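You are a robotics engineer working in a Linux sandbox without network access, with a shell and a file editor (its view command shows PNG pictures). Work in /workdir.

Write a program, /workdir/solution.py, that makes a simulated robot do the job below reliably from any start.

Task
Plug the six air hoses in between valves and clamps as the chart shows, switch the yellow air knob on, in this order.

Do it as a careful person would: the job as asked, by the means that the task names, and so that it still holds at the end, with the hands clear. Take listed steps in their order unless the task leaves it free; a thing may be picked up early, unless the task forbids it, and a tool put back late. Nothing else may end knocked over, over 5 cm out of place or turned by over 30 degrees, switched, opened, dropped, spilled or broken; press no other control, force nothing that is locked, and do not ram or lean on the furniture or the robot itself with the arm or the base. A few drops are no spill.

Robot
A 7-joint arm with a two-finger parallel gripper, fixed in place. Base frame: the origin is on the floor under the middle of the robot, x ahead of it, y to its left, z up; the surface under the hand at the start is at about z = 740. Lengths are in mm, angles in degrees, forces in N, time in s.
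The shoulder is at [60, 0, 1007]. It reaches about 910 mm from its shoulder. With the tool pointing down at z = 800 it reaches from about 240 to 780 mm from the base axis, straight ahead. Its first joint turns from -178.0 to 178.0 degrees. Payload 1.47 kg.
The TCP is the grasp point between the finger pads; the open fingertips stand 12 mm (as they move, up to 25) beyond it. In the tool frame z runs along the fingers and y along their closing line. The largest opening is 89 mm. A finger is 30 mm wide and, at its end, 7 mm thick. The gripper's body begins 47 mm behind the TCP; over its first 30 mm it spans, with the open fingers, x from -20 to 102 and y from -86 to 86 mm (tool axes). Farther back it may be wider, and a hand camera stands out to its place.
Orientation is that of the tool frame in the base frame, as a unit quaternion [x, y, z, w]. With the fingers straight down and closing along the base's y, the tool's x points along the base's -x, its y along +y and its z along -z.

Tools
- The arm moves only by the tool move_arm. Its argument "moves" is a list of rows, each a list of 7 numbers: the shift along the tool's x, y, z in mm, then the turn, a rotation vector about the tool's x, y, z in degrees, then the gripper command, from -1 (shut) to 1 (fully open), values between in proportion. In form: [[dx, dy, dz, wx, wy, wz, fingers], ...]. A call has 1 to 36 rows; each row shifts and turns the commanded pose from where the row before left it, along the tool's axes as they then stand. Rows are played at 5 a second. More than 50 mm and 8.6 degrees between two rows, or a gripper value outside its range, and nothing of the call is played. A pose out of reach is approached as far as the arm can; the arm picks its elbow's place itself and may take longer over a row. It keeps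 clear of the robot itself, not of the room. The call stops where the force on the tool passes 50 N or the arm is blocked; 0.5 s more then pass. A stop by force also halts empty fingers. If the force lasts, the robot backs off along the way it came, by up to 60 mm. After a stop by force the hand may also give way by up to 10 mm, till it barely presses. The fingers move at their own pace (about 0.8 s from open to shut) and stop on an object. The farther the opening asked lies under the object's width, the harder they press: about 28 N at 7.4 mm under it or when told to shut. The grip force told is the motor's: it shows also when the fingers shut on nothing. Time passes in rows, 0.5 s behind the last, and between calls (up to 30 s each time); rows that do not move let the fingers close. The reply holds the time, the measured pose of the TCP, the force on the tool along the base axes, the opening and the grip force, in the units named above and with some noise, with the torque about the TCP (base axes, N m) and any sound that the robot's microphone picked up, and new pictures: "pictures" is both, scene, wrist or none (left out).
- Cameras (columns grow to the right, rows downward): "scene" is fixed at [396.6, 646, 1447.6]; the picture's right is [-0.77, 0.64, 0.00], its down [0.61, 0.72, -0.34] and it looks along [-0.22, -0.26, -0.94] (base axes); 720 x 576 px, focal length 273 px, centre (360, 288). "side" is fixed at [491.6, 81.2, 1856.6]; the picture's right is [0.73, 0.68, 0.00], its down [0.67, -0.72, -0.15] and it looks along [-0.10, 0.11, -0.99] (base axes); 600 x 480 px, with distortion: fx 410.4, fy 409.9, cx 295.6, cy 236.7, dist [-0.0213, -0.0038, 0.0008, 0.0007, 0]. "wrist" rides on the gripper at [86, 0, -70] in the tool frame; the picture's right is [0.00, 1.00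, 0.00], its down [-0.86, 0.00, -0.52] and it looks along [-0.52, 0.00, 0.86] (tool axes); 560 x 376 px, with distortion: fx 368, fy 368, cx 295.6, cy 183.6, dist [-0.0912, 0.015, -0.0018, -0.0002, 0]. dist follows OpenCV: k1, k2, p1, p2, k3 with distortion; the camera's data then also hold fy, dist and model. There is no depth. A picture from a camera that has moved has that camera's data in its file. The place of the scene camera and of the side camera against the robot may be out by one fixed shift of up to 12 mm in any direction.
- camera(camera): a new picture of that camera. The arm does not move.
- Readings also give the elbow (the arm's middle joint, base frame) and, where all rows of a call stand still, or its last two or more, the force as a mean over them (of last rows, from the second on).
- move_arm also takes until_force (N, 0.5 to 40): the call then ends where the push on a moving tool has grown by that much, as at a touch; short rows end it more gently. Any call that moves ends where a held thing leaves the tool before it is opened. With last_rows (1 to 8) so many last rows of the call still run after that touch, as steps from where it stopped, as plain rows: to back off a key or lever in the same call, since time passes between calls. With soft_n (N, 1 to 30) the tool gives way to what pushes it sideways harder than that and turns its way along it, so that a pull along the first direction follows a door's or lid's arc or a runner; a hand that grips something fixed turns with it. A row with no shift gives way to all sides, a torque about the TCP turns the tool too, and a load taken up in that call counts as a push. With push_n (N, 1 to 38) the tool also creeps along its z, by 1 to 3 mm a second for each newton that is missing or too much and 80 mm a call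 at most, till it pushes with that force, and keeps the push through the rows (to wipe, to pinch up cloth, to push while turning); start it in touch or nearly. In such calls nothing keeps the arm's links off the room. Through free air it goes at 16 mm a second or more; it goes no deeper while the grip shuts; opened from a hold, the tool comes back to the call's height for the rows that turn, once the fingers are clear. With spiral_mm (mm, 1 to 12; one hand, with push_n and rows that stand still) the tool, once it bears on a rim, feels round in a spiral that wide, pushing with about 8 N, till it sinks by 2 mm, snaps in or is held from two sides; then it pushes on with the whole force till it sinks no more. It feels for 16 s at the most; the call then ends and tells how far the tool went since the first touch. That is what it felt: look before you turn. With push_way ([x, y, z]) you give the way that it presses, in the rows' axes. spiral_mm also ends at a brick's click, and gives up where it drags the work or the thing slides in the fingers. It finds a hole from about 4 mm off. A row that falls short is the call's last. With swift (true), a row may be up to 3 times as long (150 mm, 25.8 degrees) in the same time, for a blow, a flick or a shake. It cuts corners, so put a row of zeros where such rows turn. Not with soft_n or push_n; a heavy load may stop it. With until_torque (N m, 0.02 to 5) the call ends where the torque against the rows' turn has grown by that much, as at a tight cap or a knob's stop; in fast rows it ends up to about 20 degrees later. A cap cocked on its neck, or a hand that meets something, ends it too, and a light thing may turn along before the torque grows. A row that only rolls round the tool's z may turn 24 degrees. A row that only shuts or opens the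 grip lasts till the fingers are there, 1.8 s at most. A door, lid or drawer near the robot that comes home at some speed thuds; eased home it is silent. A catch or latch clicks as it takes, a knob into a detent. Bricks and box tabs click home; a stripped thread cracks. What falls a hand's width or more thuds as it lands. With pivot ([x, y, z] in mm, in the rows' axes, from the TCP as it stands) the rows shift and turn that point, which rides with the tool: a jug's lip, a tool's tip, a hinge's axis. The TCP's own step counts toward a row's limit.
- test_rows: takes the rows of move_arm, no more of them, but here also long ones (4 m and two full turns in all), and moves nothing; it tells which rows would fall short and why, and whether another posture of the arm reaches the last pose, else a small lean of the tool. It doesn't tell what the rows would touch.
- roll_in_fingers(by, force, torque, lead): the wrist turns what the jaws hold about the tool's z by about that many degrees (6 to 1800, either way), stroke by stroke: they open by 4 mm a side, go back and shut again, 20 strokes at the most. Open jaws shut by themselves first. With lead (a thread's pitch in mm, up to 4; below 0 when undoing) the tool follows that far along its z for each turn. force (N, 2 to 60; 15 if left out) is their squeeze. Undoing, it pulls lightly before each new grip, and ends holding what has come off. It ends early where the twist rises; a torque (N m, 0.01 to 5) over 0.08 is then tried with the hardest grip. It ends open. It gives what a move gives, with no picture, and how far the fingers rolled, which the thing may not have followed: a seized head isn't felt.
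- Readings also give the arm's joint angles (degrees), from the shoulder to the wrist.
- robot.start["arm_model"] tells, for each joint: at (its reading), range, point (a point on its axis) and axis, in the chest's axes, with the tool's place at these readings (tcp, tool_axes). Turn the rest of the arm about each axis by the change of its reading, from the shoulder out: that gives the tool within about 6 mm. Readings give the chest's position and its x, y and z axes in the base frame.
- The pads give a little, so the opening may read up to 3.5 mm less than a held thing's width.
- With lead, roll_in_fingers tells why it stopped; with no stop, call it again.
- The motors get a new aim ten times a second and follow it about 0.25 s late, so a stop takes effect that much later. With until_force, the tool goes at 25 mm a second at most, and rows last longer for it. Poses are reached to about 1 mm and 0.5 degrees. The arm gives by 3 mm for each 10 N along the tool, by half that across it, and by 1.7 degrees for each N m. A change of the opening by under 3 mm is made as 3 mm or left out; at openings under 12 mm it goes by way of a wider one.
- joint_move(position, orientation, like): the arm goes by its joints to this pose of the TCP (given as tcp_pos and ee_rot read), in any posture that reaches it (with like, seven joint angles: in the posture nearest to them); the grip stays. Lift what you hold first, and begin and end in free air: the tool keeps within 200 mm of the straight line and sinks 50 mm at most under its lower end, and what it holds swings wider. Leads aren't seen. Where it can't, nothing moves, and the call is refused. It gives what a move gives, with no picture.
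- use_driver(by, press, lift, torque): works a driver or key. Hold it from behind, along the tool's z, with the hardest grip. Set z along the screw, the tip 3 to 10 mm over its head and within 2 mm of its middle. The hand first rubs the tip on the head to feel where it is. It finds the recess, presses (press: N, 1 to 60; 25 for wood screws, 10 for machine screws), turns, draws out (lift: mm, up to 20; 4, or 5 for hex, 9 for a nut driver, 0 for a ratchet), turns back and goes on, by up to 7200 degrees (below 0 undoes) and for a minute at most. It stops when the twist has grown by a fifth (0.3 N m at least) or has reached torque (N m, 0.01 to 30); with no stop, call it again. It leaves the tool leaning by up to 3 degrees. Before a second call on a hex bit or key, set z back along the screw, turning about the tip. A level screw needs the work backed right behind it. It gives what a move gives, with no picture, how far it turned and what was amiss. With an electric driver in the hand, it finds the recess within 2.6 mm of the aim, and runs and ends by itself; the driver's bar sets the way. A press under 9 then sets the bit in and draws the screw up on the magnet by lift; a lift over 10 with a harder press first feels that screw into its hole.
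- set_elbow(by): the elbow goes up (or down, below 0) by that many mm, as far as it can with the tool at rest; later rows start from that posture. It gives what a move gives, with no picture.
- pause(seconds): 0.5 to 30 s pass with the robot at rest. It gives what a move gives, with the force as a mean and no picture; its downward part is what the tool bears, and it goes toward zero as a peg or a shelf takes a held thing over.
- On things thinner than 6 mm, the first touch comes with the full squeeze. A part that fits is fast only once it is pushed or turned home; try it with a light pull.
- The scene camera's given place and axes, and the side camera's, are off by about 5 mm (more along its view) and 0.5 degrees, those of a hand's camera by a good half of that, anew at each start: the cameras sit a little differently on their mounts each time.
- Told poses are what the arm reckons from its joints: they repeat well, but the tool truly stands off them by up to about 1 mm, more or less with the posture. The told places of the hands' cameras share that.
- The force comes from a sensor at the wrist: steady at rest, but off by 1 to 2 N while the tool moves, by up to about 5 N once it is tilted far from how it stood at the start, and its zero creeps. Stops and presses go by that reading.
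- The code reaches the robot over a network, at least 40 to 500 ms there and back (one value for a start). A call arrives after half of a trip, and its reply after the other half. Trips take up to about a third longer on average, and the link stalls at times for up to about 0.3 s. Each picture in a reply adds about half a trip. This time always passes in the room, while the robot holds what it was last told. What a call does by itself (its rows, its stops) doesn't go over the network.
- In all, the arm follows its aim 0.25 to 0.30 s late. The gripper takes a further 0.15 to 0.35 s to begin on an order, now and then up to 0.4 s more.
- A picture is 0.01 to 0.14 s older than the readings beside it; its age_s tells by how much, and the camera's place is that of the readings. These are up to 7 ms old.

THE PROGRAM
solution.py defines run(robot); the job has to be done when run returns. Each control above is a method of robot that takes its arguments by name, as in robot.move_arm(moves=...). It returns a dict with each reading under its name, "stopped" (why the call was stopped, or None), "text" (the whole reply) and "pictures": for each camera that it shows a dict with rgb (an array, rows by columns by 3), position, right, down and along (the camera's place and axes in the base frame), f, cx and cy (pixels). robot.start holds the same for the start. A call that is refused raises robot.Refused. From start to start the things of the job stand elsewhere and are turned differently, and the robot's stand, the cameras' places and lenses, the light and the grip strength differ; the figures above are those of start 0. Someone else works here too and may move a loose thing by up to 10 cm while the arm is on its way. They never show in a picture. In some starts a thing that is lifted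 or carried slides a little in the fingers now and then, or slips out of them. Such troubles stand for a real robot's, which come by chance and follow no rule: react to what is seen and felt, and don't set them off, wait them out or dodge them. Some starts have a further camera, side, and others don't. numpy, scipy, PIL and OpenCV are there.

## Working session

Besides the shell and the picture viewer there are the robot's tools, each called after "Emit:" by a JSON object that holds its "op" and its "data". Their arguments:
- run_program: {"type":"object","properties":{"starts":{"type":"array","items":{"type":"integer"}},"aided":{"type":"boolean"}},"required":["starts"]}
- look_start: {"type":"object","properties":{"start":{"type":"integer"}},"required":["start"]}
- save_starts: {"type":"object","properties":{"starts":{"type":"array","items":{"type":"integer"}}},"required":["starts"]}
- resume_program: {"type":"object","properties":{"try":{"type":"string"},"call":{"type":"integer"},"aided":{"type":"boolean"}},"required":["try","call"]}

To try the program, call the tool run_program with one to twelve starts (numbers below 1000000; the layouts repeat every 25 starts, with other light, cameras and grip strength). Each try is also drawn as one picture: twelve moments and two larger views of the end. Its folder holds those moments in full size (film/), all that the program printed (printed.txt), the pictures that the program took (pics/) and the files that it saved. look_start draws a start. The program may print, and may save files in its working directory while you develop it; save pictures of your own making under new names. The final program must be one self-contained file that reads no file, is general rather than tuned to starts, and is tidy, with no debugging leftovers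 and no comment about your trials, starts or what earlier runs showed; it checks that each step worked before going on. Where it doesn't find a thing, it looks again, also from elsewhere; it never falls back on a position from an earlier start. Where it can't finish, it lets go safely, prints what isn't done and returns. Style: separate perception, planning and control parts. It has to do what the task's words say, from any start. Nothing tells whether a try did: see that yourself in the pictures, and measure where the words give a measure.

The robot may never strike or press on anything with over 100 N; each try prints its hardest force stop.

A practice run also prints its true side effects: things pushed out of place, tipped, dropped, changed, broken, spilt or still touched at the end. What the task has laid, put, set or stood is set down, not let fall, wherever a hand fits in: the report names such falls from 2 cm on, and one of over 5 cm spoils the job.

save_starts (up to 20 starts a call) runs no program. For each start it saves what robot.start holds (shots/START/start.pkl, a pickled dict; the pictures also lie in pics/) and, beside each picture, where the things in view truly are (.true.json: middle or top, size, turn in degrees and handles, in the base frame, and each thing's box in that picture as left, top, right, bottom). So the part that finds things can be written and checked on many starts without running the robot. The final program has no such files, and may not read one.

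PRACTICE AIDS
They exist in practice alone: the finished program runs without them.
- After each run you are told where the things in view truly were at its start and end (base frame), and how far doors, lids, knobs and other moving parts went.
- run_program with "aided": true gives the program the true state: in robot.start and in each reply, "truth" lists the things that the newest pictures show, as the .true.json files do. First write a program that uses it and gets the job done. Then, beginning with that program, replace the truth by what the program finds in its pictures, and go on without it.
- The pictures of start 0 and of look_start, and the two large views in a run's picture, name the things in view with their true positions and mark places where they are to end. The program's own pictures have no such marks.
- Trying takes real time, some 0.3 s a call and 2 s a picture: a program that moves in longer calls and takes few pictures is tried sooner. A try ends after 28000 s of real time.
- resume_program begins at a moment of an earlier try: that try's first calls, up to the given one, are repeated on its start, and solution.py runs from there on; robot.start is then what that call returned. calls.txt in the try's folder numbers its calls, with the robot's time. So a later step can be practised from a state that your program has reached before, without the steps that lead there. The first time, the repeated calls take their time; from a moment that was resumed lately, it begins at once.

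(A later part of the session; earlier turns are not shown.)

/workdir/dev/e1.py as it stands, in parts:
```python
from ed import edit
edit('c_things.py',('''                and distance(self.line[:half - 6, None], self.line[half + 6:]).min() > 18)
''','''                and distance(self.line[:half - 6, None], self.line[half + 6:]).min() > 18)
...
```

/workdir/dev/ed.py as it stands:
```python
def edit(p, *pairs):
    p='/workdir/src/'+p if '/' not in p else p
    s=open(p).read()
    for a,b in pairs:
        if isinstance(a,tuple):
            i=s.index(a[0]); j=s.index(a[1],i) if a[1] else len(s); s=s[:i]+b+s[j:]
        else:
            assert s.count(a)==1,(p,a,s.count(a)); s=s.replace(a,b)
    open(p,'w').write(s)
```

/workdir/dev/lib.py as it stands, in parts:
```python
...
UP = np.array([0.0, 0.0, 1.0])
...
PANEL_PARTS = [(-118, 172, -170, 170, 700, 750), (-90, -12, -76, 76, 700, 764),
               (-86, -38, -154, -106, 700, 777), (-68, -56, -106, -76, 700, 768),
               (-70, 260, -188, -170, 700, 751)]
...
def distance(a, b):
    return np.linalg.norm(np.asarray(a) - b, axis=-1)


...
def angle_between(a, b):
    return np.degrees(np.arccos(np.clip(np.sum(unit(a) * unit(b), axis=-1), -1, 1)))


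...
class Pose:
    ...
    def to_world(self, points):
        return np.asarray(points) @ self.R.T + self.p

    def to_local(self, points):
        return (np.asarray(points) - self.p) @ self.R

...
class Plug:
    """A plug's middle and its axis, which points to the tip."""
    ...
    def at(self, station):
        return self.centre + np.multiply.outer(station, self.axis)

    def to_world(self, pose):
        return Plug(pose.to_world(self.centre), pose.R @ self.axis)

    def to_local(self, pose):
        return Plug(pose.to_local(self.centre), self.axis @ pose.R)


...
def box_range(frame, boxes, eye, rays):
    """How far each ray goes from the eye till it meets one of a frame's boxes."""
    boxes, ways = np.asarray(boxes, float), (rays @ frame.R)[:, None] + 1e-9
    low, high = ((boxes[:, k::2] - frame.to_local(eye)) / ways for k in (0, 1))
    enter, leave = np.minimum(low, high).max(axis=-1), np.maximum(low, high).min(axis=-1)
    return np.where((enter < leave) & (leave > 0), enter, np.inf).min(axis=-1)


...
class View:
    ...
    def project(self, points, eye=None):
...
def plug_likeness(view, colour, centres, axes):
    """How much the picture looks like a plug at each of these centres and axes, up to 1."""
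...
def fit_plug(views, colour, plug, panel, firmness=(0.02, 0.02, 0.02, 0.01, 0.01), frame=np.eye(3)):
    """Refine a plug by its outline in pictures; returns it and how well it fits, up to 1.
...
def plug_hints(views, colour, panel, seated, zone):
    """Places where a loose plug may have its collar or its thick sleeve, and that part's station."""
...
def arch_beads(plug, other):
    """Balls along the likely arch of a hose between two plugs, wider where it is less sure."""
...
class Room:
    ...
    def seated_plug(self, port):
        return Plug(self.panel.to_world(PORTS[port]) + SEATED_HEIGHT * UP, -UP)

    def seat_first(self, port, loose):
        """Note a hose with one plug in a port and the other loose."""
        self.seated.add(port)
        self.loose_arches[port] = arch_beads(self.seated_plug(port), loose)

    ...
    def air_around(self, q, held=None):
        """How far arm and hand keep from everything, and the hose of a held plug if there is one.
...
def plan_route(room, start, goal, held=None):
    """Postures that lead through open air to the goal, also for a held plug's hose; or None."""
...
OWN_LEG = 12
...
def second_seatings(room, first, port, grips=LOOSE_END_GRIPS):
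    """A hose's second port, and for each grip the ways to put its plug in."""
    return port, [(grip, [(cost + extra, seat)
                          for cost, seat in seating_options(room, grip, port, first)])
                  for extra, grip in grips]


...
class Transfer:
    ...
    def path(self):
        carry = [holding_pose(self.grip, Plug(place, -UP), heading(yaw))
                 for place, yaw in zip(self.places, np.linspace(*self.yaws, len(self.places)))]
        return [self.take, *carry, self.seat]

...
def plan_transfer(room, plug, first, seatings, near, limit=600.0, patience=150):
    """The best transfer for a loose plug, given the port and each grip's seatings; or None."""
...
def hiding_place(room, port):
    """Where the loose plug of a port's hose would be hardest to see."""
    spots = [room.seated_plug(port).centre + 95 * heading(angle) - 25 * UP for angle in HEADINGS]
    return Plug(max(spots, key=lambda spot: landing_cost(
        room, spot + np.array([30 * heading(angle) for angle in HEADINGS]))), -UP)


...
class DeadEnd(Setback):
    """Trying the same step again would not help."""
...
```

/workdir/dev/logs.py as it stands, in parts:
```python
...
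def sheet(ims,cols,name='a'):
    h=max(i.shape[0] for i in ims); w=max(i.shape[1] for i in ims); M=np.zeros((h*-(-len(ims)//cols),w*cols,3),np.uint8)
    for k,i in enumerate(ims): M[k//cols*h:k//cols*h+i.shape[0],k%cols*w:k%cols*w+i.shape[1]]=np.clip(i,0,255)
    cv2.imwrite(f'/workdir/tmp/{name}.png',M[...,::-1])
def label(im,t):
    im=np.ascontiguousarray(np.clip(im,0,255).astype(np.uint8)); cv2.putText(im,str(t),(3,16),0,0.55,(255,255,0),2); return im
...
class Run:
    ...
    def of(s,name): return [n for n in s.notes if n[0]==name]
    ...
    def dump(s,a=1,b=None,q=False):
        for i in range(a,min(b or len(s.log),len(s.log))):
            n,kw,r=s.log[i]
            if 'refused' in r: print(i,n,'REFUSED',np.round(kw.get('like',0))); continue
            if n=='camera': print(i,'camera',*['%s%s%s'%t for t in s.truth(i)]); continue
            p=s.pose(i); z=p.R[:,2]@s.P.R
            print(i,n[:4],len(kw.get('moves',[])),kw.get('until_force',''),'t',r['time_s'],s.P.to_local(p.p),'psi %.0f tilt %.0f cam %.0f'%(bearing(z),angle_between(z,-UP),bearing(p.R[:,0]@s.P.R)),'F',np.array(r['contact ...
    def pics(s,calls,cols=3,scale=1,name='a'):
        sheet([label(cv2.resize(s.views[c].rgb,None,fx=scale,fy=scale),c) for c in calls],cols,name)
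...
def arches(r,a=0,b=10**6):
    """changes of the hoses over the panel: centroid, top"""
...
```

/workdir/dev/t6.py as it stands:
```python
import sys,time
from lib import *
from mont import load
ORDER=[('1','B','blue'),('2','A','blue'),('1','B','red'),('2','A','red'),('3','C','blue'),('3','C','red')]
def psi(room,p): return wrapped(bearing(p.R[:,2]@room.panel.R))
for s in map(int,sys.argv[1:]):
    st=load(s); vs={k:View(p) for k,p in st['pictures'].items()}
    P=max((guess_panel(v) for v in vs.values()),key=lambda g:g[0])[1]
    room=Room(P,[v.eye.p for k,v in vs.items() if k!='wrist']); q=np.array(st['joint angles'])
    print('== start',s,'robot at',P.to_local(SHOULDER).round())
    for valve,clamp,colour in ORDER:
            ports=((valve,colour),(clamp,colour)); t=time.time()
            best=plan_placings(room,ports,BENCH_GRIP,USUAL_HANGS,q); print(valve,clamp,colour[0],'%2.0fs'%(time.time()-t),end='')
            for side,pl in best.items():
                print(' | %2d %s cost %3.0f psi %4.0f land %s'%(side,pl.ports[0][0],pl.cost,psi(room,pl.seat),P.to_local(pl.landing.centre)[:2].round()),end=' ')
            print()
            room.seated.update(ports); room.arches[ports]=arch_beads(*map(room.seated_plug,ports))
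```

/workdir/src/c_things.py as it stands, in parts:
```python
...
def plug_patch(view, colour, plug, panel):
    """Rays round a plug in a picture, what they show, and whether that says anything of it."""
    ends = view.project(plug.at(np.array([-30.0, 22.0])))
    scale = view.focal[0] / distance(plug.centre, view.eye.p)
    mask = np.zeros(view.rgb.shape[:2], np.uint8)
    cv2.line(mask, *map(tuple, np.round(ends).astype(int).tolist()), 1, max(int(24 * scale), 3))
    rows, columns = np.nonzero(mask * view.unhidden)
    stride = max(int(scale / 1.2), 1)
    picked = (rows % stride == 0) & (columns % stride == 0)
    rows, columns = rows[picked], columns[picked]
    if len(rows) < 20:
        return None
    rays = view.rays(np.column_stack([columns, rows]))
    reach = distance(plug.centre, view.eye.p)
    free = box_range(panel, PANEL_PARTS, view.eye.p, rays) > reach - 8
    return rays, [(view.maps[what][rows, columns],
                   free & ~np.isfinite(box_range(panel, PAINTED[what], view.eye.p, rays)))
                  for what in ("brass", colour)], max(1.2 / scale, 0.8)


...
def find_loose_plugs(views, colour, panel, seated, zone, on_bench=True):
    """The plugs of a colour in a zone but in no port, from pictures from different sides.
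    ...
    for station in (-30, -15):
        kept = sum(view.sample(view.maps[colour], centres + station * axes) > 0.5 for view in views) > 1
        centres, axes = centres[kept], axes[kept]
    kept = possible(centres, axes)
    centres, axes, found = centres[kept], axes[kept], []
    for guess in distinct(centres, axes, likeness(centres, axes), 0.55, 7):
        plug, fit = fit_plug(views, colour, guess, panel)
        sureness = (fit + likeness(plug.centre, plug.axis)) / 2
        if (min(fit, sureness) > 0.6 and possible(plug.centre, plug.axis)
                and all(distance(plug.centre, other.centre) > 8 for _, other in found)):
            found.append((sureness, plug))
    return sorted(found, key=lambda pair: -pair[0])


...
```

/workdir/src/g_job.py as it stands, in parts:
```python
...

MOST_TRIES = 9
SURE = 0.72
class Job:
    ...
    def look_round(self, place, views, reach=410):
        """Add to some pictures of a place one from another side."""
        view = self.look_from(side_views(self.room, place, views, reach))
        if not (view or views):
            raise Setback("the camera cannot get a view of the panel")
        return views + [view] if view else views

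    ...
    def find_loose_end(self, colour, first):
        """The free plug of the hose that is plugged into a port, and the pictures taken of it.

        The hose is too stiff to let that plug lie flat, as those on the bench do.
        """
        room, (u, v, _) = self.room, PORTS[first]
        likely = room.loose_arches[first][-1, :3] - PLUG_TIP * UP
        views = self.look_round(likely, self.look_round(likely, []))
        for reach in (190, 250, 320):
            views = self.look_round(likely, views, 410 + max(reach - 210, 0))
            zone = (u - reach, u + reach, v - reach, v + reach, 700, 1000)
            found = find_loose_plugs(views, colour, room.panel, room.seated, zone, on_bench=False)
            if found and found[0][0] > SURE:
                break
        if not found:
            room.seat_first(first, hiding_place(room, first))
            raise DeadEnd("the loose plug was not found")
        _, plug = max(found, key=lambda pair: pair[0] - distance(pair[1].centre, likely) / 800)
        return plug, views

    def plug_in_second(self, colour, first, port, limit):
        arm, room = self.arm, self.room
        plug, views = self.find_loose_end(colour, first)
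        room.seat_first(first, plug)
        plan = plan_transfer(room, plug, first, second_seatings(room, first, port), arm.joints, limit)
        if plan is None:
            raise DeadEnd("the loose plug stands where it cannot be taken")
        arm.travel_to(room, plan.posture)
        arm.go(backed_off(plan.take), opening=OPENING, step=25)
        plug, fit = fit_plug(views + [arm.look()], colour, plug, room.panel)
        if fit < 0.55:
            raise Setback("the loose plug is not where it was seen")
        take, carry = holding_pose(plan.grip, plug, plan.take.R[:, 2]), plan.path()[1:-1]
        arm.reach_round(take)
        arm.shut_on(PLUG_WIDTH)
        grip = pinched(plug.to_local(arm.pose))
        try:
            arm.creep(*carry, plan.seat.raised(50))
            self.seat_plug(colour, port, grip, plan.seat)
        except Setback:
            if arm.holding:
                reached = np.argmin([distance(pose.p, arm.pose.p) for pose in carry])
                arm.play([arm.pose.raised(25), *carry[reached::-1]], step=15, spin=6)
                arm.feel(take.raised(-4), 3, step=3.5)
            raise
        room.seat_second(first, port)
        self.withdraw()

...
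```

View /workdir/tmp/a.png

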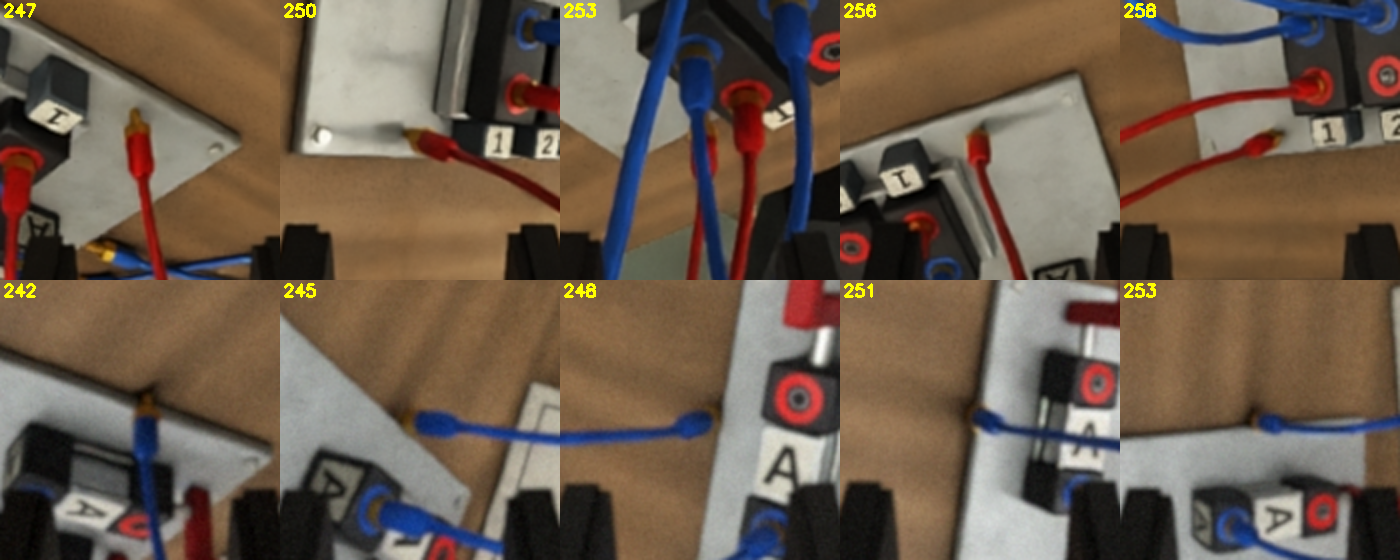

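```bash
cd /workdir/dev; cat > t34.py <<'EOF'
from logs import *
for name,a,b,p,col in (('032_start23',246,260,(-104,102,772),'red'),('032_start21',241,255,(71,174,764),'blue')):
    r=Run(name); vs=[r.views[c] for c in r.views if a<=c<b]
    n=[n for n in r.of('find_loose_plugs') if a<=n[1]<=b][0]; seated,zone=n[2][3:5]
    g=Plug(r.P.to_world(np.array(p,float)),-UP)
    for k in (3,4,5):
        plug,fit=fit_plug(vs[:k],col,g,r.P); print(name,k,r.P.to_local(plug.centre),round(angle_between(plug.axis,-UP)),'fit %.2f'%fit,['%.2f'%plug_likeness(v,col,plug.centre,plug.axis) for v in vs[:k]],['%.2f'%fit_plug([v],col,plug,r.P,(9,9,9,9,9))[1] for v in vs[:k]])
        pl,st=plug_hints(vs[:k],col,r.P,seated,zone); d=distance(pl,plug.at(st)); print('   hints',len(pl),np.sort(d)[:3], 'tilts',[round(angle_between(v.eye.R[:,2],-UP)) for v in vs[:k]])
ims=[]
for name,a,b,p,col in (('032_start23',246,260,(-104,102,772),'red'),('032_start21',241,255,(71,174,764),'blue')):
    r=Run(name)
    for c in r.views:
        if a<=c<b:
            v=r.views[c]; x,y=v.project(r.P.to_world(np.array([p],float)))[0].astype(int)
            m=np.dstack([v.maps['red'],v.maps['brass'],v.maps['blue']])*255
            im=cv2.copyMakeBorder(m.astype(np.uint8),300,300,300,300,0)[y+300-35:y+300+35,x+300-35:x+300+35]
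            ims.append(label(cv2.resize(im,None,fx=4,fy=4,interpolation=cv2.INTER_NEAREST),c))
sheet(ims,5)
EOF
python3 t34.py; sed -n '/^class View/,/^def level_grid/p' lib.py | head -90
```

```text
032_start23 3 [-104.5   98.6  773.4] 8 fit 0.54 ['0.91', '0.94', '0.16'] ['0.74', '0.76', '0.14']
   hints 424 [1.4 1.9 2.3] tilts [54, 42, 54]
032_start23 4 [-104.4   98.6  773.5] 7 fit 0.57 ['0.93', '0.95', '0.16', '0.62'] ['0.74', '0.76', '0.14', '0.64']
   hints 725 [1.3 2.1 2.3] tilts [54, 42, 54, 30]
032_start23 5 [-104.3   98.8  773.6] 7 fit 0.58 ['0.96', '0.95', '0.17', '0.65', '0.74'] ['0.74', '0.75', '0.14', '0.64', '0.67']
   hints 1014 [1.2 2.1 2.5] tilts [54, 42, 54, 30, 30]
032_start21 3 [ 72.1 174.5 766.2] 2 fit 0.66 ['0.78', '0.68', '0.52'] ['0.74', '0.61', '0.56']
   hints 478 [0.8 2.2 2.9] tilts [54, 54, 30]
032_start21 4 [ 72.1 174.3 766.3] 2 fit 0.64 ['0.79', '0.68', '0.52', '0.41'] ['0.74', '0.61', '0.56', '0.49']
   hints 866 [0.9 2.2 2.9] tilts [54, 54, 30, 30]
032_start21 5 [ 72.2 174.1 766.7] 3 fit 0.63 ['0.79', '0.67', '0.52', '0.41', '0.44'] ['0.75', '0.61', '0.55', '0.49', '0.54']
   hints 1262 [1.  2.2 2.8] tilts [54, 54, 30, 30, 30]
class View:
    """A picture, its camera, and the hand that may hide part of it."""

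    def __init__(self, picture, hand=None, gap=FULL_GAP):
        self.rgb = np.asarray(picture["rgb"], np.float32)
        self.size = np.array(self.rgb.shape[1::-1])
        self.focal = np.array([picture["f"], picture.get("fy", picture["f"])], float)
        self.centre = np.array([picture["cx"], picture["cy"]], float)
        self.distortion = np.array(picture.get("dist", np.zeros(5)), float)
        axes = np.column_stack([picture["right"], picture["down"], picture["along"]])
        self.told = Pose(np.array(picture["position"], float),
                         Rotation.from_matrix(axes).as_matrix())
        self.hand, self.gap = hand, gap
        self.correct(np.zeros(6), np.ones(3))

    def mounted(self, mount):
        twist = Rotation.from_rotvec(mount[3:], degrees=True).as_matrix()
        return Pose(self.told.to_world(mount[:3]), self.told.R @ twist)

    def correct(self, mount, white, panel=None):
        """Allow for how the camera sits on its mount and for its colour cast.

        Brass has to be told from the bench's wood; before the panel a duller shade will do.
        """
        self.eye = self.mounted(mount)
        r, g, b = np.moveaxis(np.log(self.rgb / white.astype(np.float32) + 8), -1, 0)
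        duller = np.float32(0.3) * (self.outline(panel, [PLATE_MIDDLE]) if panel else 0)
        self.maps = {"red": ramp(r - np.maximum(g, b), 0.55, 0.95),
                     "blue": ramp(b - r, 0.2, 0.6) * ramp(b - g, 0.05, 0.25),
                     "brass": ramp(g - b + duller, 0.62, 0.95) * ramp(r - g, 0.7, 0.5)}

    def project(self, points, eye=None):
        local = (eye or self.eye).to_local(points)
        depth = np.maximum(local[..., 2], 1e-3)
        x, y = np.clip(local[..., 0] / depth, -2, 2), np.clip(local[..., 1] / depth, -2, 2)
        k1, k2, p1, p2, k3 = self.distortion
        r2 = x * x + y * y
        radial = 1 + r2 * (k1 + r2 * (k2 + r2 * k3))
        bent = [x * radial + 2 * p1 * x * y + p2 * (r2 + 2 * x * x),
                y * radial + 2 * p2 * x * y + p1 * (r2 + 2 * y * y)]
        pixels = np.stack(bent, axis=-1) * self.focal + self.centre
        return np.where((r2 < 4)[..., None], pixels, -1e3)

    def rays(self, pixels):
        matrix = np.eye(3)
        matrix[[0, 1], [0, 1]], matrix[:2, 2] = self.focal, self.centre
        flat = cv2.undistortPoints(np.reshape(pixels, (-1, 1, 2)).astype(float), matrix,
                                   self.distortion)[:, 0]
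        return unit(np.column_stack([flat, np.ones(len(flat))]) @ self.eye.R.T)

    def sample(self, image, points):
        """What an image holds where these points show, and zero outside it."""
        pixels = self.project(points).astype(np.float32).reshape(-1, 2)
        padded = np.pad(pixels, ((0, -len(pixels) % 1024 + 1024), (0, 0))).reshape(-1, 1024, 2)
        values = cv2.remap(image, padded, None, cv2.INTER_LINEAR)
        shape = image.shape[2:]
        return values.reshape((-1,) + shape)[:len(pixels)].reshape(np.shape(points)[:-1] + shape)

    def outline(self, frame, boxes):
        """The mask of the pixels that boxes cover."""
        mask = np.zeros(self.rgb.shape[:2], np.uint8)
        for box in boxes:
            pixels = self.project(frame.to_world(box_points([box], 12)))
            pixels = pixels[pixels[:, 0] > -1e3]
            if len(pixels) > 2:
                cv2.fillConvexPoly(mask, cv2.convexHull(np.round(pixels).astype(np.int32)), 1)
        return mask

    @cached_property
    def unhidden(self):
        """One where the fingers hide nothing."""
        if self.hand is None:
            return np.ones(self.rgb.shape[:2], np.float32)
        boxes = finger_boxes(self.gap) + body_boxes(self.gap)[:2]
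        return 1 - cv2.dilate(self.outline(self.hand, boxes), np.ones((7, 7))).astype(np.float32)


def level_grid(frame, us, vs, z):
```

View /workdir/tmp/a.png

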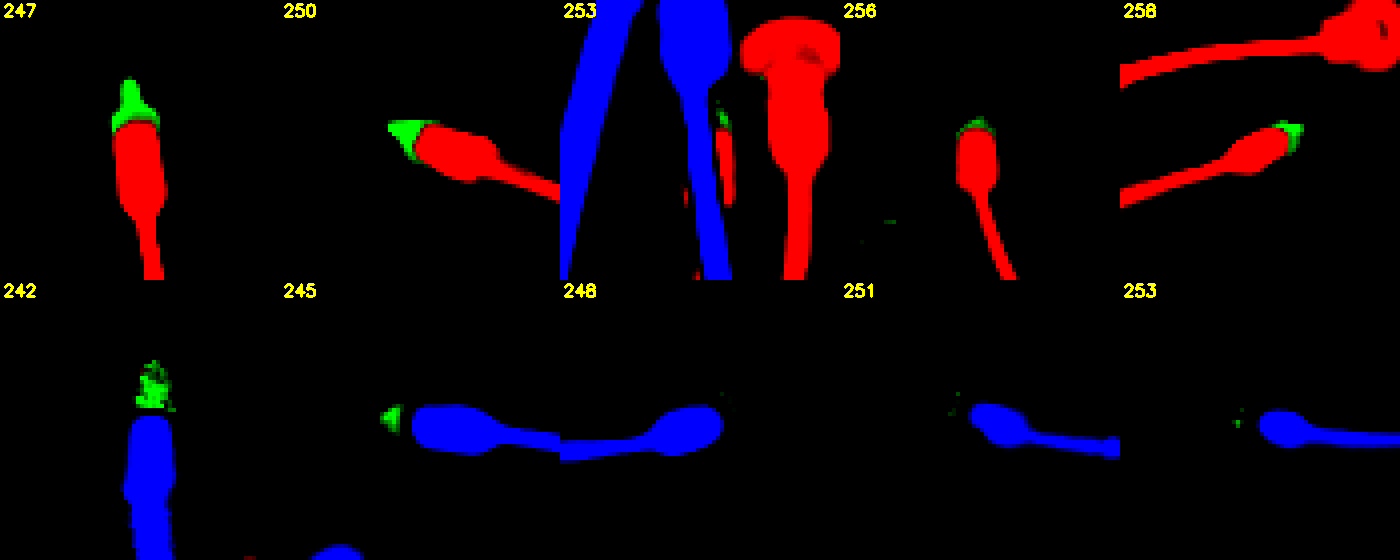

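```bash
cd /workdir/dev; python3 - <<'EOF'
from ed import edit
edit('c_things.py',
('''    free = box_range(panel, PANEL_PARTS, view.eye.p, rays) > reach - 8
''','''    free = ((box_range(panel, PANEL_PARTS, view.eye.p, rays) > reach - 8)
            & (view.maps["blue" if colour == "red" else "red"][rows, columns] < 0.5))
'''),
('if (min(fit, sureness) > 0.6 and','if (min(fit, sureness) > 0.52 and'))
EOF
./mk.sh tap.py; cat > t35.py <<'EOF'
from logs import *
import glob,os,sys
rows=[]
for d in sorted(sum((glob.glob('/workdir/runs/'+a) for a in sys.argv[1:]),[])):
    r=Run(os.path.basename(d))
    for s in r.of('plug_in_second'):
        ns=[n for n in r.of('find_loose_plugs') if s[1]<=n[1]<=s[4]]
        if not ns: continue
        n=ns[0]; vs,col,P,seated,zone=n[2][:5]; vs=[r.views[v[1]] for v in vs]
        tr=[np.array(t['centre']) for v in vs for t in r.log[v.call][2].get('truth',[]) if 'plug' in t['name'] and col in t['name']]
        f=find_loose_plugs(vs,col,P,seated,zone,on_bench=False)
        good=[x for x,p in f if distance(np.array(tr),p.centre).min()<8]; bad=[(x,p) for x,p in f if distance(np.array(tr),p.centre).min()>=8]
        rows.append((max(good,default=0),max([b[0] for b in bad],default=0)))
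        if rows[-1][0]<0.73 or rows[-1][1]>0.62: print(r.name,n[1],col,'%.2f'%rows[-1][0],[('%.2f'%x,P.to_local(p.centre).round().tolist(),round(angle_between(p.axis,-UP))) for x,p in bad][:2])
a=np.array(rows); print(len(a),np.percentile(a,[0,5,25,50,95,100],axis=0).T.round(2).tolist())
EOF
(python3 t35.py '030*' '027*2?' > /tmp/a.txt & python3 t35.py '032*' '027*3?' > /tmp/b.txt; wait); cat /tmp/a.txt /tmp/b.txt
```

```text
027_start26 623 red 0.00 [('0.84', [-138.0, -42.0, 764.0], 7)]
027_start28 117 blue 0.79 [('0.67', [11.0, 42.0, 759.0], 7)]
027_start28 288 red 0.00 [('0.75', [-137.0, 15.0, 763.0], 8)]
027_start29 128 blue 0.68 []
030_start10 327 red 0.00 [('0.80', [-137.0, 15.0, 763.0], 7)]
030_start10 343 red 0.00 [('0.80', [-137.0, 15.0, 763.0], 8)]
030_start11 354 blue 0.78 [('0.71', [-12.0, 4.0, 784.0], 11), ('0.62', [-56.0, -7.0, 825.0], 17)]
030_start11 444 red 0.00 [('0.77', [-133.0, -30.0, 763.0], 8)]
030_start12 491 red 0.00 [('0.81', [-138.0, -35.0, 763.0], 7), ('0.65', [-70.0, -64.0, 821.0], 47)]
030_start14 55 blue 0.86 [('0.65', [-135.0, 241.0, 756.0], 41)]
030_start14 222 red 0.87 [('0.68', [-34.0, 98.0, 761.0], 7), ('0.59', [-84.0, 47.0, 834.0], 11)]
030_start14 392 blue 0.78 [('0.62', [-40.0, -4.0, 812.0], 18), ('0.60', [-49.0, -9.0, 818.0], 8)]
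030_start14 484 red 0.00 [('0.83', [-130.0, -16.0, 763.0], 7), ('0.66', [-72.0, -15.0, 836.0], 145)]
030_start15 247 red 0.00 [('0.83', [-135.0, 21.0, 763.0], 11)]
030_start15 446 blue 0.88 [('0.66', [-16.0, 5.0, 785.0], 12)]
030_start16 55 blue 0.84 [('0.66', [94.0, 236.0, 762.0], 37)]
030_start16 382 blue 0.00 [('0.64', [-141.0, 27.0, 830.0], 15)]
030_start18 437 red 0.00 [('0.90', [-136.0, -19.0, 763.0], 6)]
030_start19 222 red 0.73 []
030_start19 419 blue 0.73 []
030_start19 531 red 0.00 [('0.80', [-142.0, -34.0, 763.0], 6), ('0.55', [89.0, 87.0, 827.0], 56)]
71 [[0.0, 0.0, 0.76, 0.82, 0.9, 0.92], [0.0, 0.0, 0.0, 0.0, 0.82, 0.9]]bash:  8878 Killed                     python3 t35.py '032*' '027*3?' > /tmp/b.txt
```

```bash
cd /workdir/dev; sed -i 's/^a=np.array(rows)/    del r\na=np.array(rows)/' t35.py; python3 t35.py '032*' | cut -c1-150
```

```text
032_start16 539 blue 0.77 [('0.68', [-19.0, 64.0, 791.0], 33), ('0.66', [-8.0, 17.0, 782.0], 15)]
032_start16 628 red 0.00 [('0.81', [-137.0, -29.0, 764.0], 7), ('0.60', [-77.0, -11.0, 827.0], 133)]
032_start2 54 blue 0.87 [('0.74', [102.0, 248.0, 767.0], 110)]
032_start2 140 blue 0.88 [('0.63', [8.0, 230.0, 761.0], 130)]
032_start2 401 blue 0.84 [('0.63', [-51.0, -9.0, 813.0], 40), ('0.63', [34.0, -198.0, 771.0], 2)]
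032_start2 483 red 0.00 [('0.84', [-139.0, -30.0, 763.0], 6), ('0.62', [-78.0, -13.0, 826.0], 131)]
032_start20 53 blue 0.89 [('0.69', [-108.0, 233.0, 778.0], 91)]
032_start21 105 blue 0.00 []
032_start21 249 blue 0.70 [('0.65', [-45.0, 297.0, 768.0], 87)]
032_start21 409 red 0.71 []
032_start21 506 red 0.73 []
032_start21 589 blue 0.71 [('0.71', [59.0, 17.0, 784.0], 9)]
032_start21 706 red 0.00 [('0.72', [-132.0, -26.0, 764.0], 8)]
032_start22 452 red 0.00 [('0.84', [-135.0, -29.0, 764.0], 6), ('0.54', [-72.0, -24.0, 830.0], 122)]
032_start23 733 blue 0.81 [('0.65', [17.0, 13.0, 766.0], 12)]
032_start23 821 red 0.00 [('0.83', [-137.0, -34.0, 763.0], 6), ('0.52', [-69.0, -15.0, 837.0], 141)]
032_start24 459 blue 0.80 [('0.64', [28.0, -238.0, 822.0], 5), ('0.63', [25.0, -254.0, 842.0], 9)]
032_start24 548 red 0.00 [('0.85', [-135.0, -24.0, 763.0], 8), ('0.67', [-73.0, -10.0, 827.0], 135)]
032_start8 445 red 0.00 [('0.83', [-133.0, -27.0, 764.0], 7)]
69 [[0.0, 0.0, 0.77, 0.83, 0.89, 0.93], [0.0, 0.0, 0.0, 0.0, 0.83, 0.85]]
```

```bash
cd /workdir/dev; python3 - <<'EOF'
from ed import edit
edit('g_job.py',
(('        views = self.look_round(likely, self.look_round(likely, []))','    def plug_in_second'),'''        views, found = self.look_round(likely, self.look_round(likely, [])), {}
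        for reach in (190, 250, 320):
            views = self.look_round(likely, views, 410 + max(reach - 210, 0))
            zone = (u - reach, u + reach, v - reach, v + reach, 700, 1000)
            for sureness, plug in find_loose_plugs(views, colour, room.panel, room.seated, zone,
                                                   on_bench=False):
                found[plug] = sureness - distance(plug.centre, likely) / 800
            if max(found.values(), default=0) > SURE - 0.06:
                break
        if not found:
            room.seat_first(first, hiding_place(room, first))
            raise DeadEnd("the loose plug was not found")
        return max(found, key=found.get), views

'''),('MOST_TRIES = 9','MOST_TRIES = 14'))
EOF
./mk.sh tap.py; python3 - <<'EOF'
from logs import *
r=Run('032_start23'); r.dump(260,278); arches(r,240,300)
for i in range(268,277): print(i,[(r.P.to_local(np.array(t['centre'])).round().tolist(),t['tilt']) for t in r.log[i][2].get('truth',[]) if 'red' in t['name'] and t['centre'][2]>753])
r.pics([c for c in r.views if 255<c<304],3,0.8)
EOF
```

```text
260 join 0  t 577.2 [ -69.7   93.1 1035.4] psi -90 tilt 36 cam 90 F [ 0.1 -0.7 -0.1] gap 27.9   
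261 move 5  t 579.0 [-70.4  93.8 865.1] psi -90 tilt 36 cam 90 F [-0.1 -0.1  0.3] gap 27.9   
262 move 2  t 580.1 [-70.1  81.2 849. ] psi -90 tilt 36 cam 90 F [-0.   0.1  0.6] gap 27.9   
263 move 8 4 t 582.4 [-69.9  63.9 824.6] psi -90 tilt 36 cam 90 F [0.3 0.3 0.7] gap 27.9   
264 move 1  t 584.0 [-69.8  64.1 825. ] psi -90 tilt 36 cam 90 F [1.  0.3 0.8] gap 14.3   
265 move 1  t 584.9 [-69.9  63.8 826. ] psi -90 tilt 36 cam 90 F [  4.7   0.5 -10.8] gap 14.3   
266 move 1  t 585.8 [-69.6  64.  825.9] psi -90 tilt 36 cam 90 F [  0.9   1.2 -10.1] gap 14.3   
267 move 9  t 588.3 [-69.3  64.2 827. ] psi -90 tilt 36 cam 90 F [-1.3 -2.3 -3.8] gap 14.3   
268 move 1  t 589.4 [-69.3  63.9 832.7] psi -90 tilt 36 cam 90 F [-1.1 -0.8 -3.8] gap 14.3   
269 move 1  t 590.2 [-69.8  64.2 838.6] psi -90 tilt 36 cam 90 F [-0.1 -0.4 -0.4] gap 14.3 pop  
270 move 25 6 t 610.4 [ -69.3   47.9 1324.1] psi -91 tilt 36 cam 90 F [ 0.  -1.  -0.7] gap 14.3   
271 join 0  t 613.7 [ -97.5   30.  1228.7] psi 19 tilt 3 cam -11 F [ 0.  -0.7 -0.2] gap 14.3   
272 join 0  t 616.6 [-109.2   52.  1184.9] psi 45 tilt 36 cam -135 F [ 0.5 -0.6 -0.3] gap 14.3   
273 move 6  t 618.5 [-108.4   53.2 1065. ] psi 45 tilt 36 cam -135 F [-0.1 -0.8 -0.4] gap 14.3   
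274 paus 0  t 621.2 [-108.5   53.  1065. ] psi 45 tilt 36 cam -135 F [-0.1 -0.7 -0.4] gap 14.3   
275 move 19  t 626.7 [-80.7  37.5 874.9] psi 44 tilt 36 cam -135 F [ 0.1 -0.8 -0.1] gap 14.3   
276 camera b[ 33. 112. 798.]1 b[-32.  -0. 800.]1 b[-32.  48. 800.]1 b[ 33.  -0. 798.]0 r[-69.  49. 851.]3 r[-24. 153. 763.]63
277 move 2  t 628.2 [-81.9  35.  846.9] psi 45 tilt 36 cam -138 F [ 0.1 -0.8 -0.4] gap 14.3   
240 b(10,43,906)^979 b(0,30,910)^988 r(-99,90,898)^976 | 241 b(10,43,906)^979 b(0,30,910)^988 | 242 b(10,43,906)^979 b(0,30,910)^988 r(-91,93,897)^974 | 243 b(10,43,906)^979 b(0,30,910)^988 | 244 b(10,43,906)^979 b(0,30,910)^988 | 245 b(10,43,906)^979 b(0,30,910)^988 | 246 b(10,43,906)^979 b(0,30,910)^988 | 247 b(10,43,906)^979 b(0,30,910)^988 | 248 b(10,43,906)^979 b(0,30,910)^988 | 249 b(10,43,906)^979 b(0,30,910)^988 | 250 b(10,43,906)^979 b(0,30,910)^988 | 251 b(10,43,906)^979 b(0,30,910)^988 | 252 b(10,43,906)^979 b(0,30,910)^988 | 253 b(10,43,906)^979 b(0,30,910)^988 | 254 b(10,43,906)^979 b(0,30,910)^988 | 255 b(10,43,906)^979 b(0,30,910)^988 | 256 b(10,43,906)^979 b(0,30,910)^988 | 257 b(10,43,906)^979 b(0,30,910)^988 | 258 b(10,43,906)^979 b(0,30,910)^988 | 259 b(10,43,906)^979 b(0,30,910)^988 | 260 b(10,43,906)^979 b(0,30,910)^988 | 261 b(10,43,906)^978 b(0,29,910)^988 r(-78,89,840)^907 | 262 b(10,43,906)^978 b(0,29,910)^988 r(-82,70,832)^904 | 263 b(10,43,906)^978 b(0,29,910)^988 r(-90,47,820)^896 | 264 b(10,43,906)^978 b(0,29,910)^988 | 265 b(10,43,906)^978 b(0,29,910)^988 | 266 b(10,43,906)^978 b(0,29,910)^988 | 267 b(10,43,906)^978 b(0,29,910)^988 | 268 b(10,43,906)^978 b(0,29,910)^988 r(-88,42,827)^899 | 269 b(10,43,906)^978 b(0,29,910)^988 r(-88,43,832)^905 | 270 b(10,43,906)^978 b(0,29,910)^988 | 271 b(10,43,906)^978 b(0,29,910)^988 | 272 b(10,43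,906)^978 b(0,29,910)^988 | 273 b(10,43,906)^978 b(0,29,910)^988 | 274 b(10,43,906)^978 b(0,29,910)^988 | 275 b(10,43,906)^978 b(0,29,910)^988 r(-70,50,862)^942 | 276 b(10,43,906)^978 b(0,29,910)^988 | 277 b(10,43,906)^978 b(0,29,910)^988 r(-68,50,840)^915 | 278 b(10,43,906)^978 b(0,29,910)^988 r(-66,57,835)^909 | 279 b(10,43,906)^978 b(0,29,910)^988 | 280 b(10,43,906)^978 b(0,29,910)^988 | 281 b(10,43,906)^978 b(0,29,910)^988 | 282 b(10,43,906)^978 b(0,29,910)^988 | 283 b(10,43,906)^978 b(0,29,910)^988 | 284 b(10,43,906)^978 b(0,29,910)^988 | 285 b(10,43,906)^978 b(0,29,910)^988 r(-66,58,831)^903 | 286 b(10,43,906)^978 b(0,29,910)^988 | 287 b(10,43,906)^978 b(0,29,910)^988 | 288 b(10,43,906)^978 b(0,29,910)^988 | 289 b(10,43,906)^978 b(0,29,910)^988 | 290 b(10,43,906)^978 b(0,29,910)^988 | 291 b(10,43,906)^978 b(0,29,910)^988 r(-66,58,827)^897 | 292 b(10,43,906)^978 b(0,29,910)^988 | 293 b(10,43,906)^978 b(0,29,910)^988 | 294 b(10,43,906)^978 b(0,29,910)^988 | 295 b(10,43,906)^978 b(0,29,910)^988 r(-78,25,836)^898 | 296 b(10,43,906)^978 b(0,29,910)^988 | 297 b(10,43,906)^978 b(0,29,910)^988 | 298 b(10,43,906)^978 b(0,29,910)^988 | 299 b(10,43,906)^978 b(0,29,910)^988 | Traceback (most recent call last):
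  File "<stdin>", line 3, in <module>
KeyError: 'tilt'
```

View /workdir/tmp/a.png

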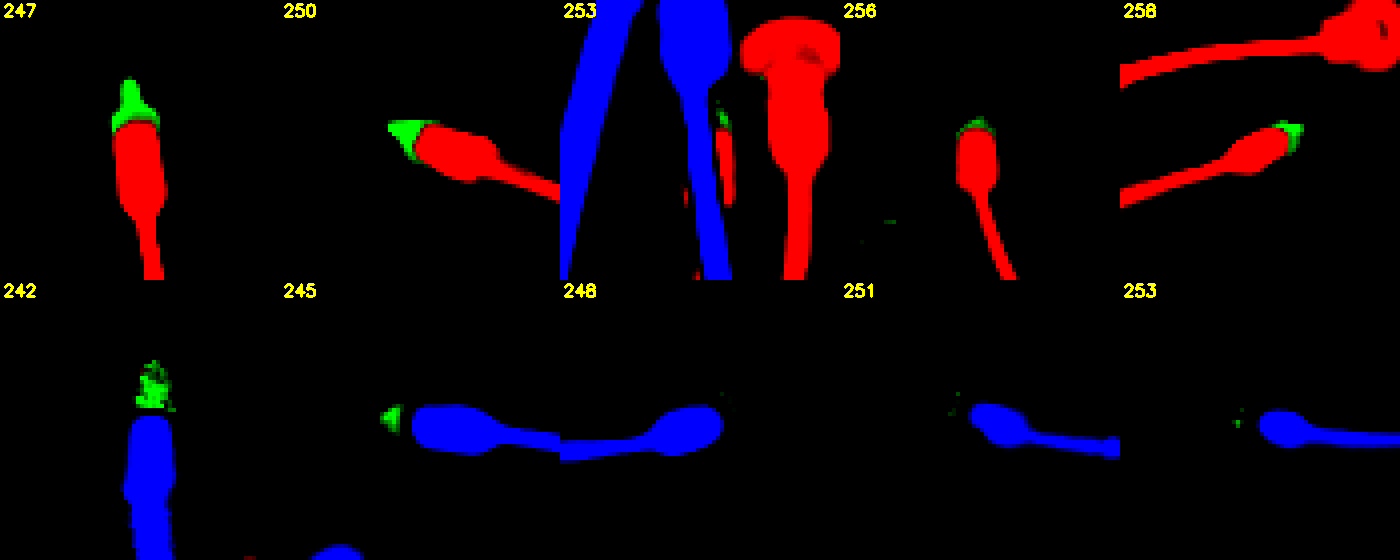

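```bash
cd /workdir/dev; python3 - <<'EOF'
from ed import edit
edit('g_job.py',
('''            room.seat_first(first, hiding_place(room, first))
''','''            hidden = arch_beads(room.seated_plug(first), hiding_place(room, first))
            room.loose_arches[first] = np.vstack([room.loose_arches[first], hidden[OWN_LEG:]])
'''))
EOF
./mk.sh tap.py; python3 - <<'EOF'
from logs import *
import time
r=Run('032_start20')
n=r.of('plan_transfer')[1]; room,plug,first,sec,near,limit=n[2]
t=plan_transfer(room,plug,first,second_seatings(room,first,sec[0]),near,limit); print(t.cost,t.posture.round(),t.yaws)
q=np.array(r.log[-1][2]['joint angles']); print(room.air_around(q),np.round(plan_route(room,q,t.posture)))
room.refused=np.vstack([room.refused,t.posture]); t=plan_transfer(room,plug,first,second_seatings(room,first,sec[0]),near,limit); print(t.cost,t.posture.round(),t.yaws)
del r
r=Run('032_start21')
n=r.of('plan_transfer')[0]; room,plug,first,sec,near,limit=n[2]
t0=time.time(); t=plan_transfer(room,plug,first,second_seatings(room,first,sec[0]),near,limit); print(t.cost,t.posture.round(),np.array(t.yaws)-45,time.time()-t0)
EOF
(python3 t6.py 20 21 > /tmp/a.txt & python3 t6.py 23 0 > /tmp/b.txt; wait); cat /tmp/a.txt /tmp/b.txt
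```

```text
73.10838270999294 [-88. -64.  32. 155.  71.  93.  72.] (30, np.float64(75.04927309528719))
-65.24156744349354 [[-94. -23.  29. 138.  21.  86.  26.]
 [-88. -64.  32. 155.  71.  93.  72.]]
97.82657492830772 [-101.  -73.   37.  150.   73.  105.   72.] (30, np.float64(60.04927309528719))
128.83572272133867 [ 45.  38.  46.  67. -56. 115. -35.] [255.  405.3] 9.005988836288452
== start 20 robot at [-408.  192. 1007.]
1 B b  3s |  1 1 cost  89 psi  165 land [-37. 121.]  | -1 1 cost  92 psi   30 land [-46. 120.] 
2 A b 13s |  1 A cost 102 psi -135 land [-33. 144.]  | -1 A cost 183 psi  -15 land [ 74. 173.] 
1 B r  4s |  1 1 cost 170 psi  -90 land [-139.   24.]  | -1 1 cost 114 psi   30 land [-84. 120.] 
2 A r  5s | -1 2 cost 184 psi   90 land [-139.   24.] 
3 C b  4s |  1 C cost 112 psi  -15 land [  38. -185.]  | -1 3 cost 237 psi  135 land [-98. -80.] 
3 C r  6s |  1 3 cost 457 psi  -30 land [ -89. -113.]  | -1 3 cost 227 psi   90 land [-139.  -24.] 
== start 21 robot at [-594.   45. 1007.]
1 B b  9s |  1 1 cost 339 psi   90 land [29. 75.]  | -1 1 cost 161 psi   30 land [-46. 120.] 
2 A b  7s |  1 2 cost 526 psi  105 land [20. 42.]  | -1 A cost 179 psi  -15 land [ 74. 173.] 
1 B r  6s |  1 1 cost 219 psi  -90 land [-139.   24.]  | -1 1 cost 194 psi   45 land [-102.  114.] 
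2 A r  4s | -1 2 cost 165 psi   90 land [-139.   24.] 
3 C b  6s |  1 C cost 120 psi  -15 land [  38. -185.]  | -1 C cost 417 psi   15 land [ 32. -45.] 
3 C r  7s | -1 3 cost 433 psi   90 land [-139.  -24.] 
== start 23 robot at [-470.   62. 1007.]
1 B b  4s |  1 1 cost  87 psi  165 land [-37. 121.]  | -1 1 cost 105 psi   30 land [-46. 120.] 
2 A b 12s |  1 A cost 102 psi -135 land [-33. 144.]  | -1 A cost 144 psi  -15 land [ 74. 173.] 
1 B r  4s |  1 1 cost 177 psi  -90 land [-139.   24.]  | -1 1 cost 123 psi   45 land [-102.  114.] 
2 A r  4s | -1 2 cost 164 psi   90 land [-139.   24.] 
3 C b  4s |  1 C cost 118 psi  -15 land [  38. -185.]  | -1 3 cost 231 psi  135 land [-98. -80.] 
3 C r  6s |  1 3 cost 435 psi  -30 land [ -89. -113.]  | -1 3 cost 214 psi   90 land [-139.  -24.] 
== start 0 robot at [-518.  105. 1007.]
1 B b  5s |  1 1 cost 146 psi  150 land [-23. 119.]  | -1 1 cost 125 psi   30 land [-46. 120.] 
2 A b  7s |  1 A cost 109 psi -120 land [-36. 130.]  | -1 A cost 143 psi  -15 land [ 74. 173.] 
1 B r  6s |  1 1 cost 178 psi  -90 land [-139.   24.]  | -1 1 cost 180 psi   45 land [-102.  114.] 
2 A r  4s | -1 2 cost 162 psi   90 land [-139.   24.] 
3 C b  4s |  1 C cost 117 psi  -15 land [  38. -185.]  | -1 3 cost 243 psi  135 land [-98. -80.] 
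3 C r  6s |  1 3 cost 464 psi  -30 land [ -89. -113.]  | -1 3 cost 240 psi   90 land [-139.  -24.] 
```

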